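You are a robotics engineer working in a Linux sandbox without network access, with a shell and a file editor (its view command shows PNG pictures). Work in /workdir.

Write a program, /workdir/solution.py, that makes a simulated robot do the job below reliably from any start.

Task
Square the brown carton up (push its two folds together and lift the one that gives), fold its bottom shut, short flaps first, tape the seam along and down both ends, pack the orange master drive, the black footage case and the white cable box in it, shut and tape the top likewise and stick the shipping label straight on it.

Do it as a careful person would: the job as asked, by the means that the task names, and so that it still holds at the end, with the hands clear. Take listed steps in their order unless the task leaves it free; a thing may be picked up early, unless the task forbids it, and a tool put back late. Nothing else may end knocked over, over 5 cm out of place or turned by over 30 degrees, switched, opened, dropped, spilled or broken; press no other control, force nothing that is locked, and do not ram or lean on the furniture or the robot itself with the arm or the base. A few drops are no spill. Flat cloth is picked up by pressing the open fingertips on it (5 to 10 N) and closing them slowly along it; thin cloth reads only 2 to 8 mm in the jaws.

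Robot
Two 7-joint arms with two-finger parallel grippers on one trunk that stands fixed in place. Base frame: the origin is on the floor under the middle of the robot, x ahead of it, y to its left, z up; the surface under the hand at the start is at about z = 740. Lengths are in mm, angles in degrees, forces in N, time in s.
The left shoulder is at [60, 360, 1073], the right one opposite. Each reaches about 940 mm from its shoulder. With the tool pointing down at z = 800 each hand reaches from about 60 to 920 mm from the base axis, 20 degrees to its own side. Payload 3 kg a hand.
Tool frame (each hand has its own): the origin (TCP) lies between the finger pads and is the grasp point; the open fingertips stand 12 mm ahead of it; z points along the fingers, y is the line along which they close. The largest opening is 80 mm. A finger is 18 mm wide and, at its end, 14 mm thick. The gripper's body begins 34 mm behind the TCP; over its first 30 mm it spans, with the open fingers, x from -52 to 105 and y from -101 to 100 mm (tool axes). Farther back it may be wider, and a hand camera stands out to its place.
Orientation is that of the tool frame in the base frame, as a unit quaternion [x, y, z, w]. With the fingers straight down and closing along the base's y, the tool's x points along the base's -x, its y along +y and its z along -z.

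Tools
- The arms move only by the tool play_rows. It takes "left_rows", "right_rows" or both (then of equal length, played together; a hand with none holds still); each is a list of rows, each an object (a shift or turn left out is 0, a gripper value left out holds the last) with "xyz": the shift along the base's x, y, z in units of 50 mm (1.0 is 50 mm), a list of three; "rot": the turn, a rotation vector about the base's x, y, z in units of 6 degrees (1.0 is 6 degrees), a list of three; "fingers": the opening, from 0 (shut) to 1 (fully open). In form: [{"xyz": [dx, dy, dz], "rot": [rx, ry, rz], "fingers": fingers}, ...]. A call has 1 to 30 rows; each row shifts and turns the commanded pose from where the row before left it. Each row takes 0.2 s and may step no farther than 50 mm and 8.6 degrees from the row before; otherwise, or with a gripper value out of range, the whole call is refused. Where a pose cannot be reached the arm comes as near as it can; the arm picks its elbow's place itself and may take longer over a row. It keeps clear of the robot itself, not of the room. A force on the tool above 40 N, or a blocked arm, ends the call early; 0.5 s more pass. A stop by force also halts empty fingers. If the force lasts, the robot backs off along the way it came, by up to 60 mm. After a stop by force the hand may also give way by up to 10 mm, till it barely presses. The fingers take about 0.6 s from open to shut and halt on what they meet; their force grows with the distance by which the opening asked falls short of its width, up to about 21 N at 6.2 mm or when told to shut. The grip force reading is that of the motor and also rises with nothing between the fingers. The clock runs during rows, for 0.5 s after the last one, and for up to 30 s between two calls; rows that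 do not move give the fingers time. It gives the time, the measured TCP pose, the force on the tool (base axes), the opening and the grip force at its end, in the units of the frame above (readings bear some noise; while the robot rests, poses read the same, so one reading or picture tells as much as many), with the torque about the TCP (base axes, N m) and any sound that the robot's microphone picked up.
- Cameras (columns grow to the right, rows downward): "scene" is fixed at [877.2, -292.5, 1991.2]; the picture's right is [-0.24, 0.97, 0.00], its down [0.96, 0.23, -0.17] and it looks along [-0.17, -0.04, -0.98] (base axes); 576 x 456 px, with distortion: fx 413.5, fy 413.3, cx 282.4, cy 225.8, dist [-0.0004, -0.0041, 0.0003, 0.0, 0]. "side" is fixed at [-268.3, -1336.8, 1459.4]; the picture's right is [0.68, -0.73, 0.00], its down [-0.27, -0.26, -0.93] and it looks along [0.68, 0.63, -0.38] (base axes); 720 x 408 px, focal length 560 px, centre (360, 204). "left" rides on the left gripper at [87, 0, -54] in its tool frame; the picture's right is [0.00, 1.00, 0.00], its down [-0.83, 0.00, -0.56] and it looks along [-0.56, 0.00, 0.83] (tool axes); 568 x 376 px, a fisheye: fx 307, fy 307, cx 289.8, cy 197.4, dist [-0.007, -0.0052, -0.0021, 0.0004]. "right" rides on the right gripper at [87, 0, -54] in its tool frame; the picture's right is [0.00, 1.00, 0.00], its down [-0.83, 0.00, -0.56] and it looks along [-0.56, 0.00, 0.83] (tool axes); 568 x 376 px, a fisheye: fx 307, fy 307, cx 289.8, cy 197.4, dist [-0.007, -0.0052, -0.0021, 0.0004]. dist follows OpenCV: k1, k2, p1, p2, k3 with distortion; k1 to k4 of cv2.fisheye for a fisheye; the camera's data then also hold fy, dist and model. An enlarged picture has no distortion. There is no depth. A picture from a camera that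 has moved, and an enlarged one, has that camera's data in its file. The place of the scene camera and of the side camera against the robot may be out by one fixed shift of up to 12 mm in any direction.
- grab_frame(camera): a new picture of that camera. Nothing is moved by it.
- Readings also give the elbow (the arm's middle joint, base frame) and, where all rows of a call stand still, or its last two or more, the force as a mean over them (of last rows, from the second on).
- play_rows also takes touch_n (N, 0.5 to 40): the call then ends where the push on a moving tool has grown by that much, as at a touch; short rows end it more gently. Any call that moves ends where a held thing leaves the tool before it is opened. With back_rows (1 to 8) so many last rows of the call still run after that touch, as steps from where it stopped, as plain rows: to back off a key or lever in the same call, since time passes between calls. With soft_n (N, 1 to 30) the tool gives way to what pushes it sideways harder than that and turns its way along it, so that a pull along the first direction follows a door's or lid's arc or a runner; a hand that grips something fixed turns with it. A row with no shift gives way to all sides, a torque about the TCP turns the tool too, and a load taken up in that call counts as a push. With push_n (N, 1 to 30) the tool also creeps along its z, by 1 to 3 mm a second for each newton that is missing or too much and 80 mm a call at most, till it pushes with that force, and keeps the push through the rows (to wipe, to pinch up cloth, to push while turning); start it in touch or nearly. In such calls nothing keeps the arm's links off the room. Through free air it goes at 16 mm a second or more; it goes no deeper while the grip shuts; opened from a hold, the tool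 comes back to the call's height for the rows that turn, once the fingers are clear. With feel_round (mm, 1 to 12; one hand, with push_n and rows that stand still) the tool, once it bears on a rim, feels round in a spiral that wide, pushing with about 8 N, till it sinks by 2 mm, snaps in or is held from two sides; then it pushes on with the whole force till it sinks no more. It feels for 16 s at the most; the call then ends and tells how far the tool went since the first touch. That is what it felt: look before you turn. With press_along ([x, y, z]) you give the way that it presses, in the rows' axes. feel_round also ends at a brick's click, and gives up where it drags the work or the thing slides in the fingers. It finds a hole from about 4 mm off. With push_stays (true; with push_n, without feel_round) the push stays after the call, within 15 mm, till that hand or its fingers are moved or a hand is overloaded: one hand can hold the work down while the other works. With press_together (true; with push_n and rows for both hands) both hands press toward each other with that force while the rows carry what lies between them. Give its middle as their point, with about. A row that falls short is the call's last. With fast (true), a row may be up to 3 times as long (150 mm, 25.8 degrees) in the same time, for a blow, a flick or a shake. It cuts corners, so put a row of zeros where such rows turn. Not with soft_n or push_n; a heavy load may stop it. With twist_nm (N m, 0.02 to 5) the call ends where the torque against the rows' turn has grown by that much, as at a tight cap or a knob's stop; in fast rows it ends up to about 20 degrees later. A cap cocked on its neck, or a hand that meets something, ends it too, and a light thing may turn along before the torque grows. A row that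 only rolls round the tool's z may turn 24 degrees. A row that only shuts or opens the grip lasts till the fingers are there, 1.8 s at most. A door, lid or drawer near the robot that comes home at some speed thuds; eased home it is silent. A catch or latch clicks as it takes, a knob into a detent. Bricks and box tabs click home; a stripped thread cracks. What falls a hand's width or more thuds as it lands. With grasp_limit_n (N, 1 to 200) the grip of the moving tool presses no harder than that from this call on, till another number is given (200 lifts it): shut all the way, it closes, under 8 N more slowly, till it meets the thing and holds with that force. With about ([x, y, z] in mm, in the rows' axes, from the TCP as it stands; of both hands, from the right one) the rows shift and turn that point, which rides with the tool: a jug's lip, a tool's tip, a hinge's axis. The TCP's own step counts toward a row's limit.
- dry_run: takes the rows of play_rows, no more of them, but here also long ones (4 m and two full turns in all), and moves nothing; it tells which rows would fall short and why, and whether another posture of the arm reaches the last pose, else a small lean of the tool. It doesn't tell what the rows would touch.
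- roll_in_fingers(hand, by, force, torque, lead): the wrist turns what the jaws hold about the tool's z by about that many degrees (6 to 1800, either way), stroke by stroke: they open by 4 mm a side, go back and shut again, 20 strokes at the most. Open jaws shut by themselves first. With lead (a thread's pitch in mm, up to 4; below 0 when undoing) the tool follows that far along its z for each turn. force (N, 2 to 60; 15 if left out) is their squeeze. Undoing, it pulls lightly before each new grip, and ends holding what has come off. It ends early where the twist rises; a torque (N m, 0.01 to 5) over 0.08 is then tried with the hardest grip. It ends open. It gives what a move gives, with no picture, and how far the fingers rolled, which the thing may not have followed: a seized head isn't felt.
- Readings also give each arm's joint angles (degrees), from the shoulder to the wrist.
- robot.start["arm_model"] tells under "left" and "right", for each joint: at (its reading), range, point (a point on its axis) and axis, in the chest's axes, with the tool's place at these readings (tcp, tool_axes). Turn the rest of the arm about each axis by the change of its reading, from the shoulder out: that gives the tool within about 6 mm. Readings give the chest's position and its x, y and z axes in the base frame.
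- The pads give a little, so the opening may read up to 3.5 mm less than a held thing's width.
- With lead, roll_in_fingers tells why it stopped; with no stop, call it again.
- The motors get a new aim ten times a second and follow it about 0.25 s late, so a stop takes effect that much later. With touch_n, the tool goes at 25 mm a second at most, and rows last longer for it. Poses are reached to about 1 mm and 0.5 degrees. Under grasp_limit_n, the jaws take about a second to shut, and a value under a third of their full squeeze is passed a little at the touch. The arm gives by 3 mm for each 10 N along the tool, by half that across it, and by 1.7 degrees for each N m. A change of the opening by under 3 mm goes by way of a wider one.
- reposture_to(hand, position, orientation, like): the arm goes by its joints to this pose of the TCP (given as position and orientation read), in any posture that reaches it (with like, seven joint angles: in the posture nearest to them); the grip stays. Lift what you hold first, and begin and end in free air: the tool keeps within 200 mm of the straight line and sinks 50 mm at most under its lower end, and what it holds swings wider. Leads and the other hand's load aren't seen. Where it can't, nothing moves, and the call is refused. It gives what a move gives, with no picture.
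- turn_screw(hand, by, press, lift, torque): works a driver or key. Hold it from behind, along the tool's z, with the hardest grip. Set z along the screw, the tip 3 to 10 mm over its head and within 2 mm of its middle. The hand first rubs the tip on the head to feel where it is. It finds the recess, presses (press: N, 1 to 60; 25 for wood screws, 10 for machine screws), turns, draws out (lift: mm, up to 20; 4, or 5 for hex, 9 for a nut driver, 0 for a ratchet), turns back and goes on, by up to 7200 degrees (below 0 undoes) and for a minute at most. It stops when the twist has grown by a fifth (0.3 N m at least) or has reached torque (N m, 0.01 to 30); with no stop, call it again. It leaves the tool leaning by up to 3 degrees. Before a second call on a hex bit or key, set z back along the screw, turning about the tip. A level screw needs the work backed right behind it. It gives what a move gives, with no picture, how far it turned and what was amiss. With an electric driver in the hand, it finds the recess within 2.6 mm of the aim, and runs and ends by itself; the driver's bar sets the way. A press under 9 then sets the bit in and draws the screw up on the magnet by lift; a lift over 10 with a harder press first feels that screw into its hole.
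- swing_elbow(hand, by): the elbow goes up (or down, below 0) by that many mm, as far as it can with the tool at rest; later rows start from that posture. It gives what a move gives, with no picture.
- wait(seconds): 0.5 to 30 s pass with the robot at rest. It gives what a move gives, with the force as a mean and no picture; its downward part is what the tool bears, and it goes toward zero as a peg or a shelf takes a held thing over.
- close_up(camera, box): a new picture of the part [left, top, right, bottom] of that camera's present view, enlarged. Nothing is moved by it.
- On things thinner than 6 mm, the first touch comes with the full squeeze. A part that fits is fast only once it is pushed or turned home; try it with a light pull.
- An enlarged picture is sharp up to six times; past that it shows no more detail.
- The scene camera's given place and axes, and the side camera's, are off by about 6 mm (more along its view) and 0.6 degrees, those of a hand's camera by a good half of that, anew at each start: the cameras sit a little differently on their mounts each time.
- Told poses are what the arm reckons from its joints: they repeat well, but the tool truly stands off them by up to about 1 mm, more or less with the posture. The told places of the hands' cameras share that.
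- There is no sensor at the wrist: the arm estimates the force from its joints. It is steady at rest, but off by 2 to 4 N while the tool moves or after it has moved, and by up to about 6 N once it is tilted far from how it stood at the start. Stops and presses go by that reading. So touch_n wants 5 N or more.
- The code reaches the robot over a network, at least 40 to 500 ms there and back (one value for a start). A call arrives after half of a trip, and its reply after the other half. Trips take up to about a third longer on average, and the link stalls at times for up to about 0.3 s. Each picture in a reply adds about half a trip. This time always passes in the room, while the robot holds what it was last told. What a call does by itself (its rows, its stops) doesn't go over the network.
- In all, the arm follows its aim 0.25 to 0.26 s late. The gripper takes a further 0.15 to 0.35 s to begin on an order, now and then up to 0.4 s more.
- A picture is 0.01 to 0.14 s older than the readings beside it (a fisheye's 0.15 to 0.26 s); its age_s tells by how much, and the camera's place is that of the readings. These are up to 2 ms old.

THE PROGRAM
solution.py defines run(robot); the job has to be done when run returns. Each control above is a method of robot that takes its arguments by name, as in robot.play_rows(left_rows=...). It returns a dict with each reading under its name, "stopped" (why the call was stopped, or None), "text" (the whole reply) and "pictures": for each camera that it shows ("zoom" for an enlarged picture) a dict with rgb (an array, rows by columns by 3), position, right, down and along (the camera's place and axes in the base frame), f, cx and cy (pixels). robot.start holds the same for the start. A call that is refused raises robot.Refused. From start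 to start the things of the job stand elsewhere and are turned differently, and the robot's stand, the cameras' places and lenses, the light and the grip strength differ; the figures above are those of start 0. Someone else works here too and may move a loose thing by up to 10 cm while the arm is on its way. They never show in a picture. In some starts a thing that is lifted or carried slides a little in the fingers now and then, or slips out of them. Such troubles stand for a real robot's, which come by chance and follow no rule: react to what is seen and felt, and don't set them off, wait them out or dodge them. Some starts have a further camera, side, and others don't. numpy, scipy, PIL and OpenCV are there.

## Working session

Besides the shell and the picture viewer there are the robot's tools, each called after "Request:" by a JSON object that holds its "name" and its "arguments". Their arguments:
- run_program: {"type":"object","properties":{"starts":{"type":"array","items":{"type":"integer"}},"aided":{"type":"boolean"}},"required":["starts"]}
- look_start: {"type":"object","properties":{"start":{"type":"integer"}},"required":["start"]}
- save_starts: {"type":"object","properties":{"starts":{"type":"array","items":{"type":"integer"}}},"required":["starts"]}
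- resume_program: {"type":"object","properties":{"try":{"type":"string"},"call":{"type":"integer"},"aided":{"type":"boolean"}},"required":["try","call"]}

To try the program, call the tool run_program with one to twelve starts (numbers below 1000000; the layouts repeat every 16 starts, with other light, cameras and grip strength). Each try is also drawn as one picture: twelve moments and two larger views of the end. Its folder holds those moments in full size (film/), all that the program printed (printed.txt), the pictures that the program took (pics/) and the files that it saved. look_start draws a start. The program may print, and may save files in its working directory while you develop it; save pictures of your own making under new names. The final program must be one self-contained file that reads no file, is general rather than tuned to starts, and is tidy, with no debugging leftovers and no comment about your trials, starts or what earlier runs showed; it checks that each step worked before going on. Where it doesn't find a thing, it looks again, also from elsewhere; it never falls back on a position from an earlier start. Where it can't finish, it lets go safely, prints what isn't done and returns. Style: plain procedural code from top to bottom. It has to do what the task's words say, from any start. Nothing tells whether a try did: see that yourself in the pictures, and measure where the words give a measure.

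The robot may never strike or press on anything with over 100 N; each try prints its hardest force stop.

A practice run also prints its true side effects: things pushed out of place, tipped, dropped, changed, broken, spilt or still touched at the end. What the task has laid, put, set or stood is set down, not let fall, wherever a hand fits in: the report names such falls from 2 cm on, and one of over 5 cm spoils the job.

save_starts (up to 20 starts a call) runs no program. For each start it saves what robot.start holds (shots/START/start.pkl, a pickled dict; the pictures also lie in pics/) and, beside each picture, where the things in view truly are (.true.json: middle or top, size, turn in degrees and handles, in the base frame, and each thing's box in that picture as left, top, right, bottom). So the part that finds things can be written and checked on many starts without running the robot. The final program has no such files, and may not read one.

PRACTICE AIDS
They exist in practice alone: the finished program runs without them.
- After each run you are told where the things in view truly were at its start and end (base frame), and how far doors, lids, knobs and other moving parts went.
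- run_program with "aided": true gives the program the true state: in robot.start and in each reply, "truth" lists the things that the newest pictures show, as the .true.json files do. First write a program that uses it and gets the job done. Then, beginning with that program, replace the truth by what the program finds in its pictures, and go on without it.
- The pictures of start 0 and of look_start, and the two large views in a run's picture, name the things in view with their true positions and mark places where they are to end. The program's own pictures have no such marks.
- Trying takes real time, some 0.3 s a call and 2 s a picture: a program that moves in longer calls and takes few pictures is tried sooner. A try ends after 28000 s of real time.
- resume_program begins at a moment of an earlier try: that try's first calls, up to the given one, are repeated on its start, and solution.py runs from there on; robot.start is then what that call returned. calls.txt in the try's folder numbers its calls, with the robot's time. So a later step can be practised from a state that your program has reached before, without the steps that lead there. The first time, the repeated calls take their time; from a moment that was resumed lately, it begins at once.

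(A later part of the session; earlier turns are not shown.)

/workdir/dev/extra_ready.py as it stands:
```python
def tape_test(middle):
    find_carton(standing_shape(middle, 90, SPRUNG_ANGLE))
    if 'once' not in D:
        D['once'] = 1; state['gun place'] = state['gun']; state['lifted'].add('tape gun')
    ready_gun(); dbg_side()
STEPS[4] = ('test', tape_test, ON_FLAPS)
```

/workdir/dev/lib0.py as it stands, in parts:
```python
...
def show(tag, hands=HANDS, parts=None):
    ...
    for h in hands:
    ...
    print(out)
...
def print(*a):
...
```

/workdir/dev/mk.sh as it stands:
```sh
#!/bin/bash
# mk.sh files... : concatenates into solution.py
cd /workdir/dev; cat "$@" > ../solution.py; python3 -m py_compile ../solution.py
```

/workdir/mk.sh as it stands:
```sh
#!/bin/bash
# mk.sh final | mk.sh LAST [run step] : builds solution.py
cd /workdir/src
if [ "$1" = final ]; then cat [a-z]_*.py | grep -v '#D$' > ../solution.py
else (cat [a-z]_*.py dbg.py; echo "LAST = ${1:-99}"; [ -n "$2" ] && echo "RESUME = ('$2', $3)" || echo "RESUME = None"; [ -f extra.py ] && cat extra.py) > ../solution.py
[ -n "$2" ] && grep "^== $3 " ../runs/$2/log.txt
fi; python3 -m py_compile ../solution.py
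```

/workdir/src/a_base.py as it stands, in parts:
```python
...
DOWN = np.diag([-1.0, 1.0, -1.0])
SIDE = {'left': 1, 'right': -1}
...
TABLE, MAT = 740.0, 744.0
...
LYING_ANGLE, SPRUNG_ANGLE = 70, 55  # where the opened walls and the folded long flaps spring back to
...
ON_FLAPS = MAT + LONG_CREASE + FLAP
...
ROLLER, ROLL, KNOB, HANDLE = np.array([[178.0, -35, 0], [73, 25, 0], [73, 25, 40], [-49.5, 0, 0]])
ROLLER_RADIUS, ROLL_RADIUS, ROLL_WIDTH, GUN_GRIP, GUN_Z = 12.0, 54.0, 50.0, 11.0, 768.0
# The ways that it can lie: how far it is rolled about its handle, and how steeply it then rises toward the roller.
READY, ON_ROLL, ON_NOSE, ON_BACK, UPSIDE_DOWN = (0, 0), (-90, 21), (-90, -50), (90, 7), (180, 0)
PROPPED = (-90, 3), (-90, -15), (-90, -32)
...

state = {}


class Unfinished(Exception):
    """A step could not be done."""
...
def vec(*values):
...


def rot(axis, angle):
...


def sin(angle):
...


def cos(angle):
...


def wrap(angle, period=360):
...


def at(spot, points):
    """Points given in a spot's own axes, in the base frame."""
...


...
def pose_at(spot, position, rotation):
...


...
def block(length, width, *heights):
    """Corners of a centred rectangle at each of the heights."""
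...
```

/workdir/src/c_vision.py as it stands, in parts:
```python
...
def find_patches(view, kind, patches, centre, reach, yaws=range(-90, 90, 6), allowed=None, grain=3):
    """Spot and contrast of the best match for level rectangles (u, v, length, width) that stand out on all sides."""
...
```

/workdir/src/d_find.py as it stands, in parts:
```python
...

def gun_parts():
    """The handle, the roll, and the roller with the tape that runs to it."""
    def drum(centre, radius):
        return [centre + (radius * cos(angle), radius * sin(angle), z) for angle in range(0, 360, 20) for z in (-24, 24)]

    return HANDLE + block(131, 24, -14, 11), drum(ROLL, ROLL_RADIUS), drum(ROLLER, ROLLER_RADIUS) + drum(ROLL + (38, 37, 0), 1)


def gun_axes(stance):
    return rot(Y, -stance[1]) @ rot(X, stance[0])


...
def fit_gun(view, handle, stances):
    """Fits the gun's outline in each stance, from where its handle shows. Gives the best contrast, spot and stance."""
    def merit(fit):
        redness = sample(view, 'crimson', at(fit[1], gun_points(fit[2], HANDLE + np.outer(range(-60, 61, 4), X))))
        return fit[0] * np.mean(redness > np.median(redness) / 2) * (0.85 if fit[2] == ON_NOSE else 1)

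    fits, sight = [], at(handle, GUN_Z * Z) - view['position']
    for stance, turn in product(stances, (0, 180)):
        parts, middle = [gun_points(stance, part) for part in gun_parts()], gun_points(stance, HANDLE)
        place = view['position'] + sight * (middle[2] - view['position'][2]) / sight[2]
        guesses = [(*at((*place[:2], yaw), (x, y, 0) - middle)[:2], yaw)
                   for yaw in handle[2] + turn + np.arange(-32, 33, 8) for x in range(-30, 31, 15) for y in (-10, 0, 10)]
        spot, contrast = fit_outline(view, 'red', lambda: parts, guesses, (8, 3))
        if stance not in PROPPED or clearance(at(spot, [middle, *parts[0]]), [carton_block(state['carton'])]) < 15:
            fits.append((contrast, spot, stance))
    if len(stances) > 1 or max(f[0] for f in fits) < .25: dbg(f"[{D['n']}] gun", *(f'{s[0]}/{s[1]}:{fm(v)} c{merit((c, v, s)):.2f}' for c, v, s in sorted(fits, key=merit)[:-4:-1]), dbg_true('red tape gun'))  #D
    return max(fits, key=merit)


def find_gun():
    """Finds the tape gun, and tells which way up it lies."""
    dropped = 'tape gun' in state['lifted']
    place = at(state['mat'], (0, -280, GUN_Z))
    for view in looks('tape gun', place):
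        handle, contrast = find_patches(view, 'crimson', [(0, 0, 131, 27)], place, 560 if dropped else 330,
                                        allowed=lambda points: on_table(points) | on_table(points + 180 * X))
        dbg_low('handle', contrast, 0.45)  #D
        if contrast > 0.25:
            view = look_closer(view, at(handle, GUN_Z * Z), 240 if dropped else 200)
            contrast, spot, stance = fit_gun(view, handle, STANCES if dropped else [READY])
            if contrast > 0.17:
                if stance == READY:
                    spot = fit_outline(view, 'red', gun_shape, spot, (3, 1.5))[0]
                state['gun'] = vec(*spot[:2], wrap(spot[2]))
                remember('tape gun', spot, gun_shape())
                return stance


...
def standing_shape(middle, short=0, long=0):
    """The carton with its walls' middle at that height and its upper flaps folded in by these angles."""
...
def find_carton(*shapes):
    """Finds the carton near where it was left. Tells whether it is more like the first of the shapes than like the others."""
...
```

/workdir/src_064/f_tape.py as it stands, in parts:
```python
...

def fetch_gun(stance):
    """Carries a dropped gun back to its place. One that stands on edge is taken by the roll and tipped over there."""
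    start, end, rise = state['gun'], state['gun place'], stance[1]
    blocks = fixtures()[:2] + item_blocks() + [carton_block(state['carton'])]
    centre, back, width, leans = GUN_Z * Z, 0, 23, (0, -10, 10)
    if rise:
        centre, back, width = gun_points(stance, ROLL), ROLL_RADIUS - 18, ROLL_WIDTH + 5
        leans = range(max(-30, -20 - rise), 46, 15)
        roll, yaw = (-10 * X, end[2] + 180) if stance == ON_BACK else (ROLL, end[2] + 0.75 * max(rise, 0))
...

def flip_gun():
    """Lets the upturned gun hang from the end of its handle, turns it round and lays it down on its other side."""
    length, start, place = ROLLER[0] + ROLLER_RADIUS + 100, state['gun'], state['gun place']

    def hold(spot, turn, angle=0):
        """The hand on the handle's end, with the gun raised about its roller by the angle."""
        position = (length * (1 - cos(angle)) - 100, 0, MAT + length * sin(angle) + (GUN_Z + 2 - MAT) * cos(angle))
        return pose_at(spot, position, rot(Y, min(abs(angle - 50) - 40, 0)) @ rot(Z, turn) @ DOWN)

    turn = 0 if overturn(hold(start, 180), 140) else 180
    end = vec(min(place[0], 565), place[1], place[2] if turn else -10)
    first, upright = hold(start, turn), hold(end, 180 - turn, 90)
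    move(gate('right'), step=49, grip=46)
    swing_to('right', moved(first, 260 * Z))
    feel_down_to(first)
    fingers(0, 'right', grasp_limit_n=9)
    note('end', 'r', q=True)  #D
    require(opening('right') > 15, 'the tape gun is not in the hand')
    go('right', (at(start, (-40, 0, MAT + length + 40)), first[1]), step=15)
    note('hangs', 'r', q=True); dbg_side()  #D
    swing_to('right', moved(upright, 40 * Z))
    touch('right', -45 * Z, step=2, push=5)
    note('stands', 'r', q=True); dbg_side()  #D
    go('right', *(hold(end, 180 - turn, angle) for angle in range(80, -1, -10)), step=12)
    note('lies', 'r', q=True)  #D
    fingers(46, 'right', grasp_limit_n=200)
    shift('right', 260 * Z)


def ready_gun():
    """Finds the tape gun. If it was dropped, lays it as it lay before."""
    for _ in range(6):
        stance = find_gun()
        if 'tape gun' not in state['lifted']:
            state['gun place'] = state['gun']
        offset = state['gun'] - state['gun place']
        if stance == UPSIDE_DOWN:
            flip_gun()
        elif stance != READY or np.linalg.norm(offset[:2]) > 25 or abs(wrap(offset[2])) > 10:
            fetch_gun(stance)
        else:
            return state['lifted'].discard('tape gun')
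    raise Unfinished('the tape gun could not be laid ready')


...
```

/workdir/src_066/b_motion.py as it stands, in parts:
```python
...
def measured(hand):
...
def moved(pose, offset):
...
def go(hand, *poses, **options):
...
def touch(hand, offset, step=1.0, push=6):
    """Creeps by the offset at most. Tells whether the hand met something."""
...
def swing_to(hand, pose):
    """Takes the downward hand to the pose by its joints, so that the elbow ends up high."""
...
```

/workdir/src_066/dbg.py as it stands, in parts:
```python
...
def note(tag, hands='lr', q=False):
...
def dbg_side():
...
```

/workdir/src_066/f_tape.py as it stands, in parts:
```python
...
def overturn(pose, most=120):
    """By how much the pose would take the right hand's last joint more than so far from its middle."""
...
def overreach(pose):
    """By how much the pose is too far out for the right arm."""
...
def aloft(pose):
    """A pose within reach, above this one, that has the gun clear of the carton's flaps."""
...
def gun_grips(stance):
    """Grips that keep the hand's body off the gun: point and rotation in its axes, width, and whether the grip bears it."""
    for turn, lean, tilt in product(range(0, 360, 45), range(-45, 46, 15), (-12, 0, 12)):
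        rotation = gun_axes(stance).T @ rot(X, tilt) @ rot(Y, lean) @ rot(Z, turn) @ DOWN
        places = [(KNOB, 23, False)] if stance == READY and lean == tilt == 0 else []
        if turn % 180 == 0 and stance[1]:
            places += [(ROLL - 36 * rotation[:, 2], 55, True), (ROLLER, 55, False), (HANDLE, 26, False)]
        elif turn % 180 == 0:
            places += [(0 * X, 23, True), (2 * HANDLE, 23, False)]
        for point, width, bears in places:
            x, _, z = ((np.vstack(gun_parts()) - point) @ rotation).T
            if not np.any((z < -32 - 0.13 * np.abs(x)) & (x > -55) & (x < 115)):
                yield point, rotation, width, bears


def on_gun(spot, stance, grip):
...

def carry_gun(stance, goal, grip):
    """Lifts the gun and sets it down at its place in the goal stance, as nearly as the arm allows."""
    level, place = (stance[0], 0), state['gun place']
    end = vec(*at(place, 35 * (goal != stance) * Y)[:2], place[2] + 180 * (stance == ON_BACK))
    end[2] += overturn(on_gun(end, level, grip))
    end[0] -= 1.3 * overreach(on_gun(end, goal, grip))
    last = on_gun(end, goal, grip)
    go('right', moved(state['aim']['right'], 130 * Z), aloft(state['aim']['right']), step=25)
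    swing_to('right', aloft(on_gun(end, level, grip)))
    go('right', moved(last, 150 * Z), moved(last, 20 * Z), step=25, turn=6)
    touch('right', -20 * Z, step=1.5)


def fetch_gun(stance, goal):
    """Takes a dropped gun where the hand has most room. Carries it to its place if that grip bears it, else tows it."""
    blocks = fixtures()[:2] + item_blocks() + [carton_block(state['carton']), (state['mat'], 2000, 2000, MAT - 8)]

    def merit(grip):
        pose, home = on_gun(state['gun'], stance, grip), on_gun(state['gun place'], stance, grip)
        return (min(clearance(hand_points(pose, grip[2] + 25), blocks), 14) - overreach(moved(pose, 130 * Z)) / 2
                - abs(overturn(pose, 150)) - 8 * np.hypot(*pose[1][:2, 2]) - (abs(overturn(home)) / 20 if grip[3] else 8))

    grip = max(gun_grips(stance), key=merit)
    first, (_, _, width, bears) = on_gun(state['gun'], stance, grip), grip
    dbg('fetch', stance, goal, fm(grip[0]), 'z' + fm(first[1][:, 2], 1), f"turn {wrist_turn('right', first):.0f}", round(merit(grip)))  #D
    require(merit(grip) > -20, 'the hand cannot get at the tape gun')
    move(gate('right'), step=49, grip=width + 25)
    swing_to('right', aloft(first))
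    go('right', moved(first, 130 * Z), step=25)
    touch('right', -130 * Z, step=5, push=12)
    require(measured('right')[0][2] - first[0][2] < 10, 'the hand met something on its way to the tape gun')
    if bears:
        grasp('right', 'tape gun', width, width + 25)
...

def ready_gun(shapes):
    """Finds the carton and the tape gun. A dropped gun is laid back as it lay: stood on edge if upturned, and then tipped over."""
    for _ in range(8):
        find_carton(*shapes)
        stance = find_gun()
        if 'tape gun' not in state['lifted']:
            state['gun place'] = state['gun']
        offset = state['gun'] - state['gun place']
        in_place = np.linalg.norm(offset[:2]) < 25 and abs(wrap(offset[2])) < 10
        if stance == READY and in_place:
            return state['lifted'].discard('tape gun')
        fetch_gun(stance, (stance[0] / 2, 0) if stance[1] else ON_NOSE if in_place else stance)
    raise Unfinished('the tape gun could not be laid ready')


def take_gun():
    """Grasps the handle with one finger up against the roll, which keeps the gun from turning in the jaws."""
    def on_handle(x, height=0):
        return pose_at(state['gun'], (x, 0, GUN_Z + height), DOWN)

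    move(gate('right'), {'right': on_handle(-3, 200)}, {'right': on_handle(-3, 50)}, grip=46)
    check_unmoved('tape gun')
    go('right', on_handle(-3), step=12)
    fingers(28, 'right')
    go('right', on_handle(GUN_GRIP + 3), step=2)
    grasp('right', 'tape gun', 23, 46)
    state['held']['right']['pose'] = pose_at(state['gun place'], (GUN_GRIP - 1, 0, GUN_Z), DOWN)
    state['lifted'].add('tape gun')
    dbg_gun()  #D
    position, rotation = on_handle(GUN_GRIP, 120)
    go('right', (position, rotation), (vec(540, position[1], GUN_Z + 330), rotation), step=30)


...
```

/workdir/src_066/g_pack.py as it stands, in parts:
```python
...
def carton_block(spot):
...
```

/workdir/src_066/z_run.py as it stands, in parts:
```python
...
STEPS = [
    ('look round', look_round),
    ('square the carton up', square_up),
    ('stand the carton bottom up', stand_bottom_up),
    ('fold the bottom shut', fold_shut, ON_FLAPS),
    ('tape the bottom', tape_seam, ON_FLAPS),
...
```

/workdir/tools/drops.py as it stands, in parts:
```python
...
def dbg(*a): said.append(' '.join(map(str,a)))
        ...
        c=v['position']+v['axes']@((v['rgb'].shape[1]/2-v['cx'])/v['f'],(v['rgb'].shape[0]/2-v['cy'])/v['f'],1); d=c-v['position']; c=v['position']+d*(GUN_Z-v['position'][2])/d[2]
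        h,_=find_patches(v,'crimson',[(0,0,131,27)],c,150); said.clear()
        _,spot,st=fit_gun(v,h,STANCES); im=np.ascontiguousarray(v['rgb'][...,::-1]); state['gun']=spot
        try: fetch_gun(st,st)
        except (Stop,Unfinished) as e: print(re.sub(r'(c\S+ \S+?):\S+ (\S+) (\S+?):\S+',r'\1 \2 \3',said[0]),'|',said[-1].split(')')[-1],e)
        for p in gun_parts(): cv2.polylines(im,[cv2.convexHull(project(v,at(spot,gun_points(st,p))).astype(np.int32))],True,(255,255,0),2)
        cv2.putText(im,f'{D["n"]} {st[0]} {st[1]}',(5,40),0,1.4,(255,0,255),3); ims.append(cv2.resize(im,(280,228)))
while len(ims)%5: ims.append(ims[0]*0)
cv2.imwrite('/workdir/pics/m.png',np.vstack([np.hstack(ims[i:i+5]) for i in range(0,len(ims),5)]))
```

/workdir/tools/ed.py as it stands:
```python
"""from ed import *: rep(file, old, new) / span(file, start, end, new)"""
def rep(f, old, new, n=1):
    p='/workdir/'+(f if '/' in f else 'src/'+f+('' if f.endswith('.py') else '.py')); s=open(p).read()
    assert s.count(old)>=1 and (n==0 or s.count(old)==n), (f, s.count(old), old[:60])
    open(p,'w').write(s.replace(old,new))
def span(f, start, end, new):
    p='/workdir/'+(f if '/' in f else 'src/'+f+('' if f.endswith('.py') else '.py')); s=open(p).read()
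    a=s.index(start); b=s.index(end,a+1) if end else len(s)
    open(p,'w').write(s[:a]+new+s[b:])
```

View /workdir/pics/m.png

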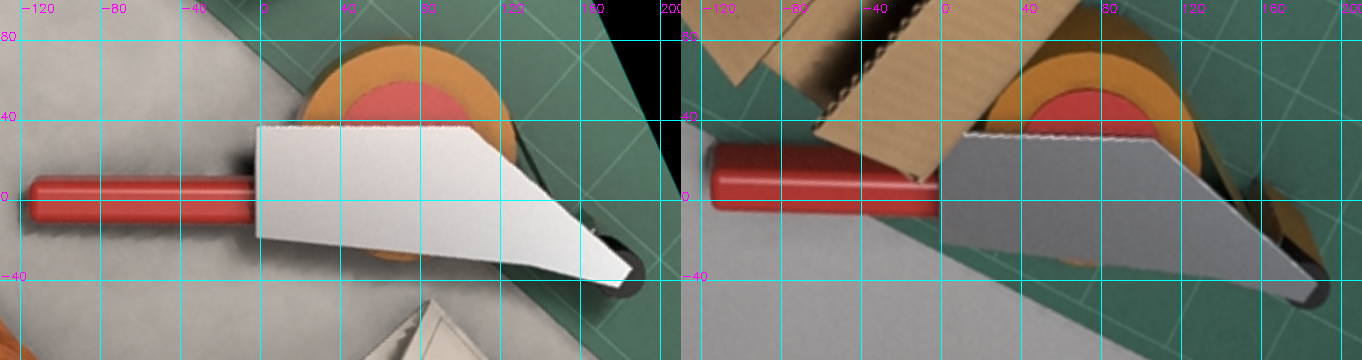

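```bash
cd /workdir && PYTHONPATH=tools:$PYTHONPATH python3 - <<'E'
from ed import *
span('a_base', "READY, ON_ROLL, ON_NOSE", "\nstate = {}", """READY, ON_ROLL, ON_BACK, UPSIDE_DOWN = (0, 0), (-90, 21), (90, 7), (180, 0)
PROPPED = (-90, 3), (-90, -15), (-90, -32), (-90, -50)
STANCES = READY, ON_ROLL, ON_BACK, UPSIDE_DOWN, *PROPPED
""")
rep('d_find', " * (0.85 if fit[2] == ON_NOSE else 1)", "")
rep('d_find', "HANDLE + np.outer(range(-60, 61, 4), X)", "HANDLE + np.outer(range(-60, 45, 4), X)")
rep('d_find', "[(0, 0, 131, 27)]", "[(0, 0, 121, 27)]")
span('d_find', "def gun_parts():", "\n\ndef gun_axes", '''def gun_parts(stance=READY):
    """The handle, the roll, and the roller with the tape that runs to it, as far as the side plate lets them show."""
    def drum(centre, radius):
        return [centre + (radius * cos(angle), radius * sin(angle), z) for angle in range(0, 360, 20) for z in (-24, 24)]

    handle, reel = HANDLE + block(131, 24, -14, 11), drum(ROLL, ROLL_RADIUS)
    if stance == UPSIDE_DOWN:
        return np.minimum(handle, (-2, np.inf, np.inf)), np.maximum(reel, (0, 37, -np.inf))
    return handle, reel, drum(ROLLER, ROLLER_RADIUS) + drum(ROLL + (38, 37, 0), 1)
''')
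rep('d_find', "for part in gun_parts()], gun_points", "for part in gun_parts(stance)], gun_points")
rep('f_tape', """        elif turn % 180 == 0:
            places += [(0 * X, 23, True), (2 * HANDLE, 23, False)]
""", """        elif turn % 180 == 0 and stance == READY:
            places += [(0 * X, 23, True), (2 * HANDLE, 23, False)]
        elif turn == 180:
            places += [(2 * HANDLE, 23, True)]
""")
span('f_tape', "def carry_gun(", "def fetch_gun(", '''def flip_gun():
    """Lifts the upturned gun by its handle's end until it hangs, stands it on its nose, and lays it down right side up."""
    def arc(spot, rotation, angle, length):
        return pose_at(spot, 2 * HANDLE + (310 * (1 - cos(angle)), 0, MAT + 25 * cos(angle) + length * sin(angle)), rotation)

    place = state['gun place'] - (70, 0, 0)
    go('right', *(arc(state['gun'], rot(Z, 180) @ DOWN, angle, 355) for angle in (15, 30, 45, 60, 70)), step=15)
    go('right', arc(place, rot(Y, -36) @ DOWN, 90, 330), step=15, turn=4)
    note('hangs', 'r', q=True); dbg_side()  #D
    touch('right', -55 * Z, step=2)
    length = measured('right')[0][2] - MAT
    note('stands', 'r', q=True); dbg_side()  #D
    go('right', *(arc(place, rot(Y, -0.4 * angle) @ DOWN, angle, length) for angle in range(80, -1, -10)), step=12)


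def carry_gun(stance, grip):
    """Lifts the gun and sets it down at its place, turned as nearly as the wrist allows. From on edge, it is left to tip over."""
    level, leaning, place = (stance[0], 0), (stance[0] / 2, 0), state['gun place']
    end = vec(*at(place, 35 * (stance != READY) * Y)[:2], place[2] + 180 * (stance == ON_BACK))
    end[2] += overturn(on_gun(end, level, grip))
    end[0] -= 1.3 * overreach(on_gun(end, leaning, grip))
    last = on_gun(end, leaning, grip)
    go('right', moved(state['aim']['right'], 130 * Z), aloft(state['aim']['right']), step=25)
    swing_to('right', aloft(on_gun(end, level, grip)))
    go('right', moved(last, 150 * Z), moved(last, 20 * Z), step=25, turn=6)
    touch('right', -20 * Z, step=1.5)


''')
rep('f_tape', "def fetch_gun(stance, goal):", "def fetch_gun(stance):")
rep('f_tape', "dbg('fetch', stance, goal, ", "dbg('fetch', stance, ")
rep('f_tape', """        carry_gun(stance, goal, grip)
""", """        if stance == UPSIDE_DOWN:
            flip_gun()
        else:
            carry_gun(stance, grip)
""")
span('f_tape', "def ready_gun(", "def take_gun(", '''def ready_gun(shapes):
    """Finds the carton and the tape gun. A dropped gun is laid back as it lay."""
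    for _ in range(6):
        find_carton(*shapes)
        stance = find_gun()
        if 'tape gun' not in state['lifted']:
            state['gun place'] = state['gun']
        offset = state['gun'] - state['gun place']
        if stance == READY and np.linalg.norm(offset[:2]) < 25 and abs(wrap(offset[2])) < 10:
            return state['lifted'].discard('tape gun')
        fetch_gun(stance)
    raise Unfinished('the tape gun could not be laid ready')


''')
rep('tools/drops.py', "fetch_gun(st,st)", "fetch_gun(st)"); rep('tools/drops.py', "gun_parts()", "gun_parts(st)"); rep('tools/drops.py', "h,_=find_patches(v,'crimson',[(0,0,131,27)],c,150)", "h,hc=find_patches(v,'crimson',[(0,0,121,27)],c,150); print(f'h{hc:.2f}',end=' ')")
E
./mk.sh 99; for s in 151 152 153 155 156; do echo "## $s"; grep -E "FORCED|^fetch|RETRY.*(gun|tool)|thud" runs/066_start$s/log.txt | cut -c1-110; done
```

```text
## 151
   [128] extra {'heard': 'thud, thud'}
[128] FORCED 17/30 |r 648,-442,1170 F0,2,-1 o48 bb90 fb90 lb93 rb93 rw88 
fetch (-90, 21) (-45.0, 0) 76,-10,-7 z-0.1,-0.3,-0.9 turn -163 -2
   [190] extra {'heard': 'thud'}
[190] FORCED 12/13 |r 568,-503,1131 F-0,2,0 o48 bb90 fb90 lb93 rb93 rw88 
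fetch (-90, 21) (-45.0, 0) 86,-9,0 z-0.0,-0.0,-1.0 turn -152 12
fetch (0, 0) (0, 0) 0,0,0 z0.0,0.0,-1.0 turn -20 14
   [469] extra {'heard': 'thud'}
[469] FORCED 16/30 |r 588,-486,1087 F2,-1,-2 o48 bb90 bt90 fb90 ft90 lb90 lt92 rb90 rt92 rw88 
fetch (-90, 21) (-45.0, 0) 67,-11,0 z-0.4,-0.3,-0.9 turn 1 7
fetch (0, 0) (0, 0) 0,0,0 z0.0,0.0,-1.0 turn 50 14
   [549] extra {'heard': 'thud'}
[549] FORCED 12/13 |r 526,-539,1047 F1,2,-2 o48 bb90 bt90 ft90 lb90 lt92 rb90 rt92 rw88 
fetch (-90, 21) (-45.0, 0) 67,-11,0 z-0.4,-0.3,-0.9 turn -9 7
fetch (0, 0) (0, 0) 0,0,0 z0.0,0.0,-1.0 turn 48 14
## 152
[144] FORCED 24/30 |r 680,-278,1152 F-4,2,-2 o48 bb90 fb90 lb94 rb95 
fetch (-90, -50) (-45.0, 0) 52,-4,0 z-0.1,0.2,-1.0 turn 96 12
fetch (0, 0) (0, 0) 0,0,0 z0.0,0.0,-1.0 turn 31 14
   [239] extra {'heard': 'thud'}
[239] FORCED 11/13 |r 582,-500,1131 F-1,3,-2 o48 bb90 fb90 lb93 rb94 rw88 
fetch (-90, 21) (-45.0, 0) 67,-11,0 z-0.5,-0.1,-0.9 turn 17 8
fetch (0, 0) (0, 0) 0,0,0 z0.0,0.0,-1.0 turn 50 14
## 153
   [187] extra {'heard': 'thud'}
[187] FORCED 5/30 |r 584,-591,1128 F-1,-2,1 o48 bb90 fb90 lb92 rb91 
fetch (-90, -32) (-45.0, 0) 54,-6,0 z0.0,-0.0,-1.0 turn 86 14
RETRY [204] Unfinished('the tape gun is not in the hand') require:119 < grasp:266 < fetch_gun:1185 < ready_gun
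fetch (-90, 21) (-45.0, 0) 86,-9,0 z0.0,-0.0,-1.0 turn 69 14
fetch (0, 0) (0, 0) 0,0,0 z0.0,0.0,-1.0 turn -20 14
RETRY [240] Unfinished('stopped in row 8 (right hand): the held thing left the tool; the commanded pose is now
fetch (0, 0) (0, 0) 0,0,0 z0.0,0.0,-1.0 turn -21 14
   [301] extra {'heard': 'thud'}
[301] FORCED 9/13 |r 543,-469,1133 F0,-1,1 o48 bb90 fb90 lb92 rb91 
fetch (-90, 21) (-45.0, 0) 86,-8,7 z-0.0,0.2,-1.0 turn -152 9
   [320] extra {'heard': 'thud'}
RETRY [320] Unfinished('stopped (right hand): the held thing left the tool; the commanded pose is now the meas
fetch (0, 0) (0, 0) 0,0,0 z0.0,0.0,-1.0 turn 3 14
[585] FORCED 13/30 |r 580,-516,1089 F0,-2,0 o48 bb90 bt90 fb90 ft90 lb90 lt92 rb90 rt92 rw88 
fetch (-90, 21) (-45.0, 0) 178,-35,0 z-0.0,-0.0,-1.0 turn -18 6
fetch (-90, 21) (-45.0, 0) 86,-9,0 z-0.0,-0.0,-1.0 turn 156 8
fetch (0, 0) (0, 0) 0,0,0 z0.0,0.0,-1.0 turn -20 14
   [658] extra {'heard': 'thud'}
RETRY [659] Unfinished('stopped in row 2 (right hand): the held thing left the tool; the commanded pose is now
fetch (0, 0) (0, 0) 0,0,0 z0.0,0.0,-1.0 turn -18 14
   [720] extra {'heard': 'thud'}
[720] FORCED 10/13 |r 521,-535,1049 F1,-0,2 o48 bb90 bt90 ft90 lb90 lt92 rb90 rt91 rw88 
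fetch (-90, 21) (-45.0, 0) 67,-11,0 z-0.5,-0.1,-0.9 turn 9 7
fetch (0, 0) (0, 0) 0,0,0 z0.0,0.0,-1.0 turn 49 14
## 155
   [128] extra {'heard': 'thud'}
[128] FORCED 15/30 |r 639,-464,1162 F1,1,-1 o48 bb90 fb90 lb91 rb91 rw88 
fetch (-90, 21) (-45.0, 0) 178,-35,0 z-0.0,-0.0,-1.0 turn 10 6
fetch (-90, 21) (-45.0, 0) 67,-11,0 z-0.4,-0.2,-0.9 turn 5 7
fetch (0, 0) (0, 0) 0,0,0 z0.0,0.0,-1.0 turn 47 14
   [223] extra {'heard': 'thud, thud'}
[223] FORCED 12/13 |r 571,-497,1132 F2,0,-0 o48 bb90 fb90 lb90 rb91 
fetch (-90, 21) (-45.0, 0) 86,-9,0 z-0.0,-0.0,-1.0 turn -158 6
fetch (0, 0) (0, 0) 0,0,0 z0.0,0.0,-1.0 turn -15 14
   [483] extra {'heard': 'thud'}
[483] FORCED 16/30 |r 587,-484,1087 F0,-2,1 o48 bb90 bt90 fb90 ft90 lt92 rb90 rt91 rw88 
fetch (-90, 21) (-45.0, 0) 178,-35,0 z-0.2,0.1,-1.0 turn -19 4
fetch (-90, 21) (-45.0, 0) 67,-11,0 z-0.3,-0.4,-0.9 turn -18 7
fetch (0, 0) (0, 0) 0,0,0 z0.0,0.0,-1.0 turn 49 14
   [578] extra {'heard': 'thud'}
[578] FORCED 11/13 |r 523,-537,1049 F2,1,0 o48 bb90 bt90 ft90 lb90 lt92 rb90 rt91 
fetch (-90, 21) (-45.0, 0) 67,-11,0 z-0.5,-0.1,-0.9 turn 6 7
fetch (0, 0) (0, 0) 0,0,0 z0.0,0.0,-1.0 turn 48 14
## 156
   [128] extra {'heard': 'thud'}
[128] FORCED 13/30 |r 627,-480,1156 F-1,-0,-0 o48 bb90 fb90 lb90 rb91 rw88 
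fetch (-90, 21) (-45.0, 0) 178,-35,0 z-0.0,-0.0,-1.0 turn -16 6
fetch (-90, 21) (-45.0, 0) 67,-11,0 z-0.3,-0.4,-0.9 turn -19 7
fetch (0, 0) (0, 0) 0,0,0 z0.0,0.0,-1.0 turn 48 14
   [223] extra {'heard': 'thud'}
[223] FORCED 11/13 |r 574,-496,1132 F-1,1,-1 o48 bb90 fb90 lb90 rb91 rw88 
fetch (-90, 21) (-45.0, 0) 178,-35,0 z-0.0,-0.0,-1.0 turn 17 6
fetch (-90, 21) (-45.0, 0) 67,-11,0 z-0.5,-0.1,-0.9 turn 11 7
fetch (0, 0) (0, 0) 0,0,0 z0.0,0.0,-1.0 turn 49 14
[495] FORCED 11/30 |r 572,-525,1089 F-2,-1,0 o48 bb90 bt90 fb90 ft90 lt93 rb90 rt93 rw88 
fetch (-90, -32) (-45.0, 0) 62,-9,0 z-0.0,0.3,-1.0 turn 113 12
fetch (0, 0) (0, 0) 0,0,0 z0.0,0.0,-1.0 turn 9 14
   [574] extra {'heard': 'thud'}
[574] FORCED 11/13 |r 523,-542,1049 F-1,-1,1 o48 bb90 bt90 ft90 lb90 lt92 rb90 rt93 rw88 
fetch (-90, 21) (-45.0, 0) 67,-11,0 z-0.5,-0.1,-0.9 turn 7 7
fetch (0, 0) (0, 0) 0,0,0 z0.0,0.0,-1.0 turn 47 14
```

```bash
cd /workdir && sed -i "s#/workdir/pics/m.png#/workdir/pics/m'+os.environ.get('K','')+'.png#; s/(280,228)/(200,162)/; s/%5/%7/; s/ims\[i:i+5\]/ims[i:i+7]/; s/len(ims),5)/len(ims),7)/" tools/drops.py && (K=2 python3 tools/drops.py 063_start123 064_start138 064_start136 $(cd runs; ls -d 065_*) > /tmp/a.txt 2>&1 & python3 tools/drops.py $(cd runs; ls -d 066_*) > /tmp/b.txt 2>&1; wait); cut -d'|' -f1 /tmp/a.txt | sed 's/ gun//; s/:[-0-9,]*//' | paste - -; cut -c1-130 /tmp/b.txt | sed 's/ gun//'
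```

```text
h0.64 [123 140] 0/0 c0.32 -90/21 c0.26 180/0 c0.19  	h0.79 [123 422] -90/-32 c0.28 -90/-50 c0.22 -90/-15 c0.17  
h0.87 [138 421] -90/21 c0.33 90/7 c0.28 180/0 c0.18  	h0.49 [138 438] 0/0 c0.26 180/0 c0.20 -90/21 c0.20  
h0.93 [136 447] -90/21 c0.35 90/7 c0.23 180/0 c0.22  	h0.44 [136 464] 0/0 c0.33 180/0 c0.20 -90/-32 c0.19  
h0.46 [139 140] -90/21 c0.18 -90/-32 c0.12 -90/-50 c0.12  	h0.70 [139 197] -90/21 c0.27 180/0 c0.21 -90/21 c0.19  
h0.75 [140 140] -90/21 c0.28 90/7 c0.18 -90/21 c0.15  	h0.79 [141 177] -90/21 c0.27 180/0 c0.16 180/0 c0.16  
h0.91 [142 140] -90/-32 c0.30 -90/-15 c0.21 180/0 c0.16  	h0.68 [142 181] -90/21 c0.27 180/0 c0.20 180/0 c0.20  
h0.71 [142 258] -90/21 c0.28 180/0 c0.19 90/7 c0.18  	h0.90 [142 497] -90/21 c0.37 90/7 c0.31 180/0 c0.16  
h0.63 [143 140] -90/21 c0.34 90/7 c0.27 -90/-32 c0.23  	h0.75 [143 181] -90/21 c0.30 90/7 c0.25 180/0 c0.18  
h0.73 [144 140] -90/21 c0.34 90/7 c0.26 180/0 c0.17  	h0.74 [145 176] -90/21 c0.29 180/0 c0.22 90/7 c0.19  
h0.72 [145 276] -90/21 c0.26 180/0 c0.17 90/7 c0.17  	h0.39 [146 145] 180/0 c0.21 0/0 c0.20 180/0 c0.19  
h0.40 [146 155] 0/0 c0.23 180/0 c0.19 180/0 c0.19  	h0.44 [146 165] 180/0 c0.25 0/0 c0.24 180/0 c0.20  
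h0.61 [146 223] 180/0 c0.33 180/0 c0.22 90/7 c0.18  	h0.76 [147 176] -90/21 c0.29 180/0 c0.23 180/0 c0.17  
h0.66 [147 208] 0/0 c0.29 -90/21 c0.23 180/0 c0.21  	h0.36 [147 249] -90/-50 c0.25 -90/21 c0.20 -90/-50 c0.20  
h0.79 [148 138] -90/21 c0.26 180/0 c0.18 90/7 c0.16  	h0.80 [148 168] -90/21 c0.26 180/0 c0.19 -90/21 c0.15  
h0.82 [148 199] -90/21 c0.25 180/0 c0.17 90/7 c0.14  	
h0.44 [149 140] 180/0:825,-397,238 c0.32 -90/21 c0.17 90/7 c0.15  |  -99,0,0 z0.2,-0.1,-1.0 turn -9 0 
h0.33 [149 145] 180/0:819,-401,238 c0.23 -90/21 c0.13 0/0 c0.07  |  -99,0,0 z0.2,-0.1,-1.0 turn -10 4 
h0.67 [150 158] 180/0:776,-396,243 c0.30 -90/21 c0.19 180/0 c0.19  |  -99,0,0 z-0.1,-0.2,-1.0 turn -14 1 
h0.66 [151 140] -90/21:849,-333,208 c0.30 90/7 c0.22 180/0 c0.17  |  76,-10,-7 z-0.1,-0.3,-0.9 turn -163 -2 
h0.70 [151 202] -90/21:840,-474,187 c0.24 90/7 c0.22 180/0 c0.16  |  86,-9,0 z-0.0,-0.0,-1.0 turn -152 12 
h0.70 [151 481] -90/21:770,-335,223 c0.29 90/7 c0.24 180/0 c0.17  |  67,-11,0 z-0.4,-0.3,-0.9 turn 1 7 
h0.71 [151 561] -90/21:574,-509,213 c0.31 90/7 c0.29 180/0 c0.16  |  67,-11,0 z-0.4,-0.3,-0.9 turn -9 7 
h0.61 [152 156] -90/21:620,-424,-51 c0.20 -90/-32 c0.19 -90/3 c0.17  |  86,-9,0 z0.0,-0.0,-1.0 turn 84 14 
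h0.74 [152 251] -90/21:763,-503,194 c0.30 90/7 c0.28 180/0 c0.15  |  67,-11,0 z-0.5,-0.1,-0.9 turn 17 8 
h0.34 [153 199] -90/-32:580,-453,-54 c0.13 -90/-15 c0.10 -90/21 c0.08  |  54,-6,0 z0.0,-0.0,-1.0 turn 86 14 
h0.36 [153 215] -90/-32:585,-458,-56 c0.12 -90/-15 c0.12 180/0 c0.08  |  54,-6,0 z0.0,-0.0,-1.0 turn 87 14 
h0.73 [153 313] -90/21:803,-403,192 c0.32 180/0 c0.20 90/7 c0.19  |  86,-8,7 z-0.0,0.2,-1.0 turn -152 9 
h0.63 [153 331] 0/0:589,-755,6 c0.29 -90/21 c0.22 180/0 c0.19  |  0,0,0 z0.0,0.0,-1.0 turn 3 14 
h0.69 [153 597] -90/21:757,-336,234 c0.32 90/7 c0.22 180/0 c0.22  |  178,-35,0 z-0.0,-0.0,-1.0 turn -18 6 
h0.61 [153 612] -90/21:693,-463,234 c0.32 90/7 c0.20 180/0 c0.19  |  86,-9,0 z-0.0,-0.0,-1.0 turn 156 8 
h0.84 [153 732] -90/21:611,-523,196 c0.35 90/7 c0.23 180/0 c0.21  |  67,-11,0 z-0.5,-0.1,-0.9 turn 9 7 
h0.66 [154 157] 180/0:827,-404,227 c0.35 180/0 c0.25 -90/21 c0.13  |  -99,0,0 z0.2,-0.1,-1.0 turn -0 -9 
h0.77 [155 140] -90/21:840,-388,206 c0.29 0/0 c0.17 180/0 c0.17  |  178,-35,0 z-0.0,-0.0,-1.0 turn 10 6 
h0.77 [155 155] -90/21:758,-493,206 c0.31 180/0 c0.27 0/0 c0.16  |  67,-11,0 z-0.4,-0.2,-0.9 turn 5 7 
h0.78 [155 235] -90/21:795,-453,193 c0.29 90/7 c0.21 180/0 c0.18  |  86,-9,0 z-0.0,-0.0,-1.0 turn -158 6 
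h0.83 [155 495] -90/21:716,-336,234 c0.34 90/7 c0.24 180/0 c0.22  |  178,-35,0 z-0.2,0.1,-1.0 turn -19 4 
h0.88 [155 510] -90/21:679,-483,227 c0.34 90/7 c0.25 180/0 c0.22  |  67,-11,0 z-0.3,-0.4,-0.9 turn -18 7 
h0.99 [155 590] -90/21:601,-549,196 c0.32 180/0 c0.22 90/7 c0.18  |  67,-11,0 z-0.5,-0.1,-0.9 turn 6 7 
h0.69 [156 140] -90/21:793,-327,233 c0.30 90/7 c0.25 180/0 c0.16  |  178,-35,0 z-0.0,-0.0,-1.0 turn -16 6 
h0.60 [156 155] -90/21:717,-448,231 c0.34 90/7 c0.30 180/0 c0.15  |  67,-11,0 z-0.3,-0.4,-0.9 turn -19 7 
h0.74 [156 235] -90/21:808,-437,196 c0.28 90/7 c0.25 180/0 c0.18  |  178,-35,0 z-0.0,-0.0,-1.0 turn 17 6 
h0.69 [156 250] -90/21:700,-537,196 c0.31 90/7 c0.27 180/0 c0.24  |  67,-11,0 z-0.5,-0.1,-0.9 turn 11 7 
h0.68 [156 507] -90/-32:635,-416,-79 c0.32 -90/-15 c0.27 -90/3 c0.22  |  62,-9,0 z-0.0,0.3,-1.0 turn 113 12 
h0.58 [156 586] -90/21:612,-545,196 c0.30 90/7 c0.28 180/0 c0.19  |  67,-11,0 z-0.5,-0.1,-0.9 turn 7 7 
```

```bash
cd /workdir && PYTHONPATH=tools:$PYTHONPATH python3 - <<'E'
from ed import *
rep('d_find', "np.median(redness) / 2)\n", "np.median(redness) / 2) * (0.8 if fit[2] == UPSIDE_DOWN else 1)\n")
E
grep -A6 "^\[156\] gun" runs/066_start152/log.txt | cut -c1-170; grep -B3 -A22 "^\[199\] gun" runs/066_start153/log.txt | grep -v FLIP | cut -c1-170; python3 tools/mont.py pics/m.png 3 x0.8 $(ls runs/066_start152/drop*.jpg | head -1) $(ls runs/066_start153/drop*.jpg | head -1) $(ls runs/066_start156/drop*.jpg | sed -n 3p)
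```

```text
[156] gun -90/-50:631,-423,-60 c0.27 -90/-32:614,-405,-56 c0.20 -90/21:620,-424,-51 c0.20 
fetch (-90, -50) (-45.0, 0) 52,-4,0 z-0.1,0.2,-1.0 turn 96 12
   [148-157] SHIFTED red tape gun by 41,-96,-191 to 638,-431,831 yaw -59.0 tilt 90
   [159-160] SHIFTED red tape gun by -5,8,-2 to 633,-423,829 yaw -60.0 tilt 90
[161] grasp |r 650,-456,834 F-2,-0,3 o54 fb53 lb94 rb95 rw88 
[165] set |r 612,-500,821 F1,-0,-3 o54 q-21,32,-5,120,80,58,-86 fb53 lb94 rb95 rw88 
   [165-166] SHIFTED red tape gun by -3,-7,-9 to 585,-488,792 yaw 9.0 tilt 39
[187] then |l 519,-289,947 d0,-1,8 F-0,1,12 o75 q55,42,1,83,-33,34,60 |r 584,-591,1128 F-1,-2,1 o48 q-41,32,19,66,5,119,-4 bb90 fb90 lb92 rb91 
[198] carton 583.6,-269.2,14.0,3.1 c0.27,0.25 yaw 14.0 
   [198] LOW handle 0.29
[199] gun -90/-32:580,-453,-54 c0.12 -90/21:546,-446,-35 c0.10 -90/-15:559,-440,-49 c0.09 
fetch (-90, -32) (-45.0, 0) 54,-6,0 z0.0,-0.0,-1.0 turn 86 14
   [186-200] SHIFTED red tape gun by 14,199,-308 to 579,-469,793 yaw -36.0 tilt 90
[204] grasp |r 608,-492,835 F0,-0,4 o62 bb53 fb53 lb92 rb91 rw88 
RETRY [204] Unfinished('the tape gun is not in the hand') require:119 < grasp:266 < fetch_gun:1185 < ready_gun:1208 < tape_seam:1329 < succeeds:1653
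[204] then |l 150,740,1120 F0,1,-0 q-75,-30,-1,141,-1,69,-1 |r 608,-492,835 F0,-0,4 o62 q-17,24,3,124,-3,31,43 bb53 fb53 lb92 rb91 rw88 
[214] carton 586.4,-265.1,13.8,3.3 c0.27,0.25 yaw 14.0 
   [214] LOW handle 0.29
[215] gun -90/21:547,-444,-37 c0.10 -90/-32:585,-458,-56 c0.10 -90/-15:561,-440,-50 c0.10 
fetch (-90, 21) (-45.0, 0) 86,-9,0 z0.0,-0.0,-1.0 turn 69 14
[220] grasp |r 608,-491,836 F1,-1,2 o54 bb53 fb53 lb92 rb91 rw88 
[224] set |r 587,-648,823 F0,-1,-2 o54 q-24,62,-16,60,24,107,-61 fb53 lb92 rb91 rw88 
   [224-225] SHIFTED red tape gun by -3,-13,-15 to 531,-651,791 yaw 23.0 tilt 38
   [225-226] SHIFTED red tape gun by 5,0,-18 to 536,-651,773 yaw 28.0 tilt 0
[231] carton 584.5,-260.5,11.2,2.8 c0.29,0.27 yaw 11.0 
[232] gun 0/0:510,-686,28 c0.33 -90/21:508,-664,44 c0.20 90/7:498,-686,37 c0.20 
fetch (0, 0) (0, 0) 0,0,0 z0.0,0.0,-1.0 turn -20 14
[237] grasp |r 509,-687,768 F-1,2,2 o22 fb53 lb92 
   [239-240] SHIFTED red tape gun by -6,-38,-262 to 549,-707,773 yaw 25.0 tilt 0
   [240] STOP stopped in row 8 (right hand): the held thing left the tool; the commanded pose is now the measured one
RETRY [240] Unfinished('stopped in row 8 (right hand): the held thing left the tool; the commanded pose is now the measured one') require:119 < move:188 < go:196 < carry_
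[240] then |l 151,739,1120 F1,0,-1 q-76,-30,-1,141,-0,69,-1 |r 518,-693,888 F2,-1,-3 q-34,18,-2,124,1,38,-47 fb53 lb92 
[250] carton 584.5,-260.5,11.2,2.8 c0.29,0.27 yaw 11.0 
```

View /workdir/pics/m.png

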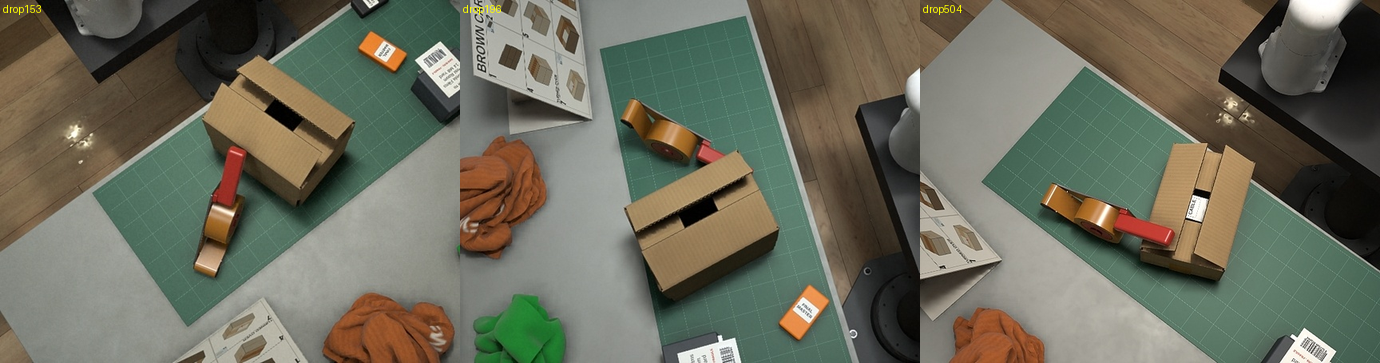

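```bash
cd /workdir && PYTHONPATH=tools:$PYTHONPATH python3 - <<'E'
from ed import *
rep('d_find', "[carton_block(state['carton'])]) < 15:", "[carton_block(state['carton'])]) < 30:")
E
cat > src/extra.py <<'E'
_step = dbg_step
def dbg_step(n, name):
    ok = _step(n, name)
    if ok and n == 4: state['gun place'] = state['gun']; state['lifted'].add('tape gun'); state['reply'] = state['robot'].start; state['views'] = {}; state['aim'] = {h: measured(h) for h in SIDE}
    return ok
def tape_seam(middle): ready_gun([standing_shape(middle, 90, a) for a in (90, SPRUNG_ANGLE)])
STEPS[4] = ('gun', tape_seam, ON_FLAPS)
E
cp src/extra.py dev/extra_ready.py; ./mk.sh 4 066_start154 4
```

```text
== 4 tape the bottom [call 130] t=298.5 real=350
```

Request:
{"name": "resume_program", "arguments": {"try": "066_start154", "call": 154, "aided": true}}

```text
start 154: the program ran to its end; ended at 449 s after 37 calls; force stops 0; side effects: none; picture: runs/067_start154/film.png
truly, at the start (base frame, mm): brown carton middle [573.0, -72.0, 746.0], turned -90.0 degrees; orange master drive middle [647.0, 309.0, 755.0], turned -77.0 degrees; brown carton inside top [529.0, -71.0, 832.0], turned -90.0 degrees; black footage case middle [522.0, 105.0, 756.0], turned -113.0 degrees; white cable box middle [448.0, 305.0, 760.0], turned -24.0 degrees; shipping label middle [679.0, 153.0, 819.0], turned -90.0 degrees; green packing mat middle [588.0, -157.0, 742.0], turned -90.0 degrees; brown carton left wall middle [573.0, -37.0, 753.0], turned to 2.0 degrees (shut 90.0, open 0.0); brown carton back wall middle [572.0, -242.0, 756.0], turned to 178.0 degrees (shut 90.0, open 0.0); brown carton front bottom flap middle [479.0, -71.0, 746.0], turned to 0.0 degrees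 (shut 90.0, open 0.0); brown carton left bottom flap middle [483.0, -36.0, 753.0], turned to 0.0 degrees (shut 90.0, open 0.0); brown carton back bottom flap middle [478.0, -241.0, 756.0], turned to 0.0 degrees (shut 90.0, open 0.0); brown carton front top flap middle [667.0, -72.0, 746.0], turned to 0.0 degrees (shut 90.0, open 0.0); brown carton left top flap middle [663.0, -37.0, 753.0], turned to 0.0 degrees (shut 90.0, open 0.0); brown carton back top flap middle [666.0, -242.0, 756.0], turned to 0.0 degrees (shut 90.0, open 0.0); brown carton right wall middle [572.0, -277.0, 749.0], turned to 2.0 degrees (shut 90.0, open 0.0)
truly, at the end (base frame, mm): brown carton middle [597.0, -338.0, 880.0], turned 15.0 degrees; orange master drive middle [647.0, 309.0, 755.0], turned -77.0 degrees; brown carton inside top [574.0, -255.0, 925.0], turned 15.0 degrees; black footage case middle [522.0, 105.0, 756.0], turned -113.0 degrees; white cable box middle [448.0, 305.0, 760.0], turned -24.0 degrees; shipping label middle [680.0, 153.0, 819.0], turned -90.0 degrees
truly, parts that move: brown carton left wall turns from 90 (shut) to 0 (open) degrees: 2 at the start, 2 to 132.7 on the way, 87.7 at the end; brown carton back wall turns from 90 (shut) to 0 (open) degrees: 178 at the start, 47.3 to 178 on the way, 92.3 at the end; brown carton front bottom flap turns from 90 (shut) to 0 (open) degrees: 0 at the start, -0.5 to 90.3 on the way, 53.4 at the end; brown carton left bottom flap turns from 90 (shut) to 0 (open) degrees: 0 at the start, 0 to 163.2 on the way, 92.8 at the end; brown carton back bottom flap turns from 90 (shut) to 0 (open) degrees: 0 at the start, -0.5 to 90.3 on the way, 53.3 at the end; brown carton front top flap turns from 90 (shut) to 0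 (open) degrees: 0 at the start, -0.6 to 0.7 on the way, -0.6 at the end; brown carton left top flap turns from 90 (shut) to 0 (open) degrees: 0 at the start, 0 to 0 on the way, 0 at the end; brown carton back top flap turns from 90 (shut) to 0 (open) degrees: 0 at the start, 0 to 2.8 on the way, 1.4 at the end
Done: the carton is packed, taped and labelled.
```

```bash
cd /workdir && d=$(ls -d runs/067*); grep -v "FLIP" $d/log.txt | cut -c1-190 | head -50; ls $d
```

```text
== 4 gun [call 130] t=298.5 real=289
[132] carton 582.7,-268.7,13.0,3.2 c0.24,0.24 yaw 13.0 
   [132] LOW handle 0.40
[133] gun -90/-50:651,-436,-75 c0.29 -90/-15:659,-465,-64 c0.17 -90/3:656,-469,-59 c0.15 
fetch (-90, -50) 52,-4,0 z-0.1,0.2,-1.0 turn 109 12
   [136-137] SHIFTED red tape gun by -3,9,-2 to 652,-436,829 yaw -74.0 tilt 90
[138] grasp |r 661,-472,834 F0,-0,0 o54 bb53 fb53 lb93 rb93 rw88 
[142] set |r 605,-487,822 F1,1,-2 o54 q-21,30,-5,122,81,57,-87 bb53 fb53 lb93 rb93 rw88 
   [142-143] SHIFTED red tape gun by -3,-8,-9 to 577,-476,792 yaw 9.0 tilt 40
   [143-144] SHIFTED red tape gun by -6,-9,-19 to 571,-485,773 yaw -2.0 tilt 0
[149] carton 579.6,-254.0,14.9,2.8 c0.23,0.23 yaw 15.0 
[150] gun 0/0:533,-502,-2 c0.28 -90/21:534,-494,3 c0.21 90/7:432,-498,178 c0.19 
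fetch (0, 0) 0,0,0 z0.0,0.0,-1.0 turn 30 14
[155] grasp |r 532,-501,768 F-1,-0,0 o22 fb53 lb93 
[159] set |r 559,-528,769 F-1,1,-0 o22 q-17,30,-1,130,2,20,-31 fb53 lb93 rb93 
[166] carton 579.5,-254.1,14.9,2.7 c0.23,0.23 yaw 15.0 
[167] gun 0/0:560,-529,11 c0.28 -90/21:561,-521,15 c0.22 90/7:458,-547,190 c0.18 
== 5 turn the carton over [call 167] t=446.0 real=383
calls.txt
film
film.png
fit132.jpg
fit133.jpg
fit149.jpg
fit150.jpg
fit166.jpg
fit167.jpg
log.txt
pics
printed.txt
solution.py
state4.pkl
state5.pkl
```

```bash
cd /workdir && ./mk.sh 4 066_start149 4
```

```text
== 4 tape the bottom [call 113] t=238.9 real=302
```

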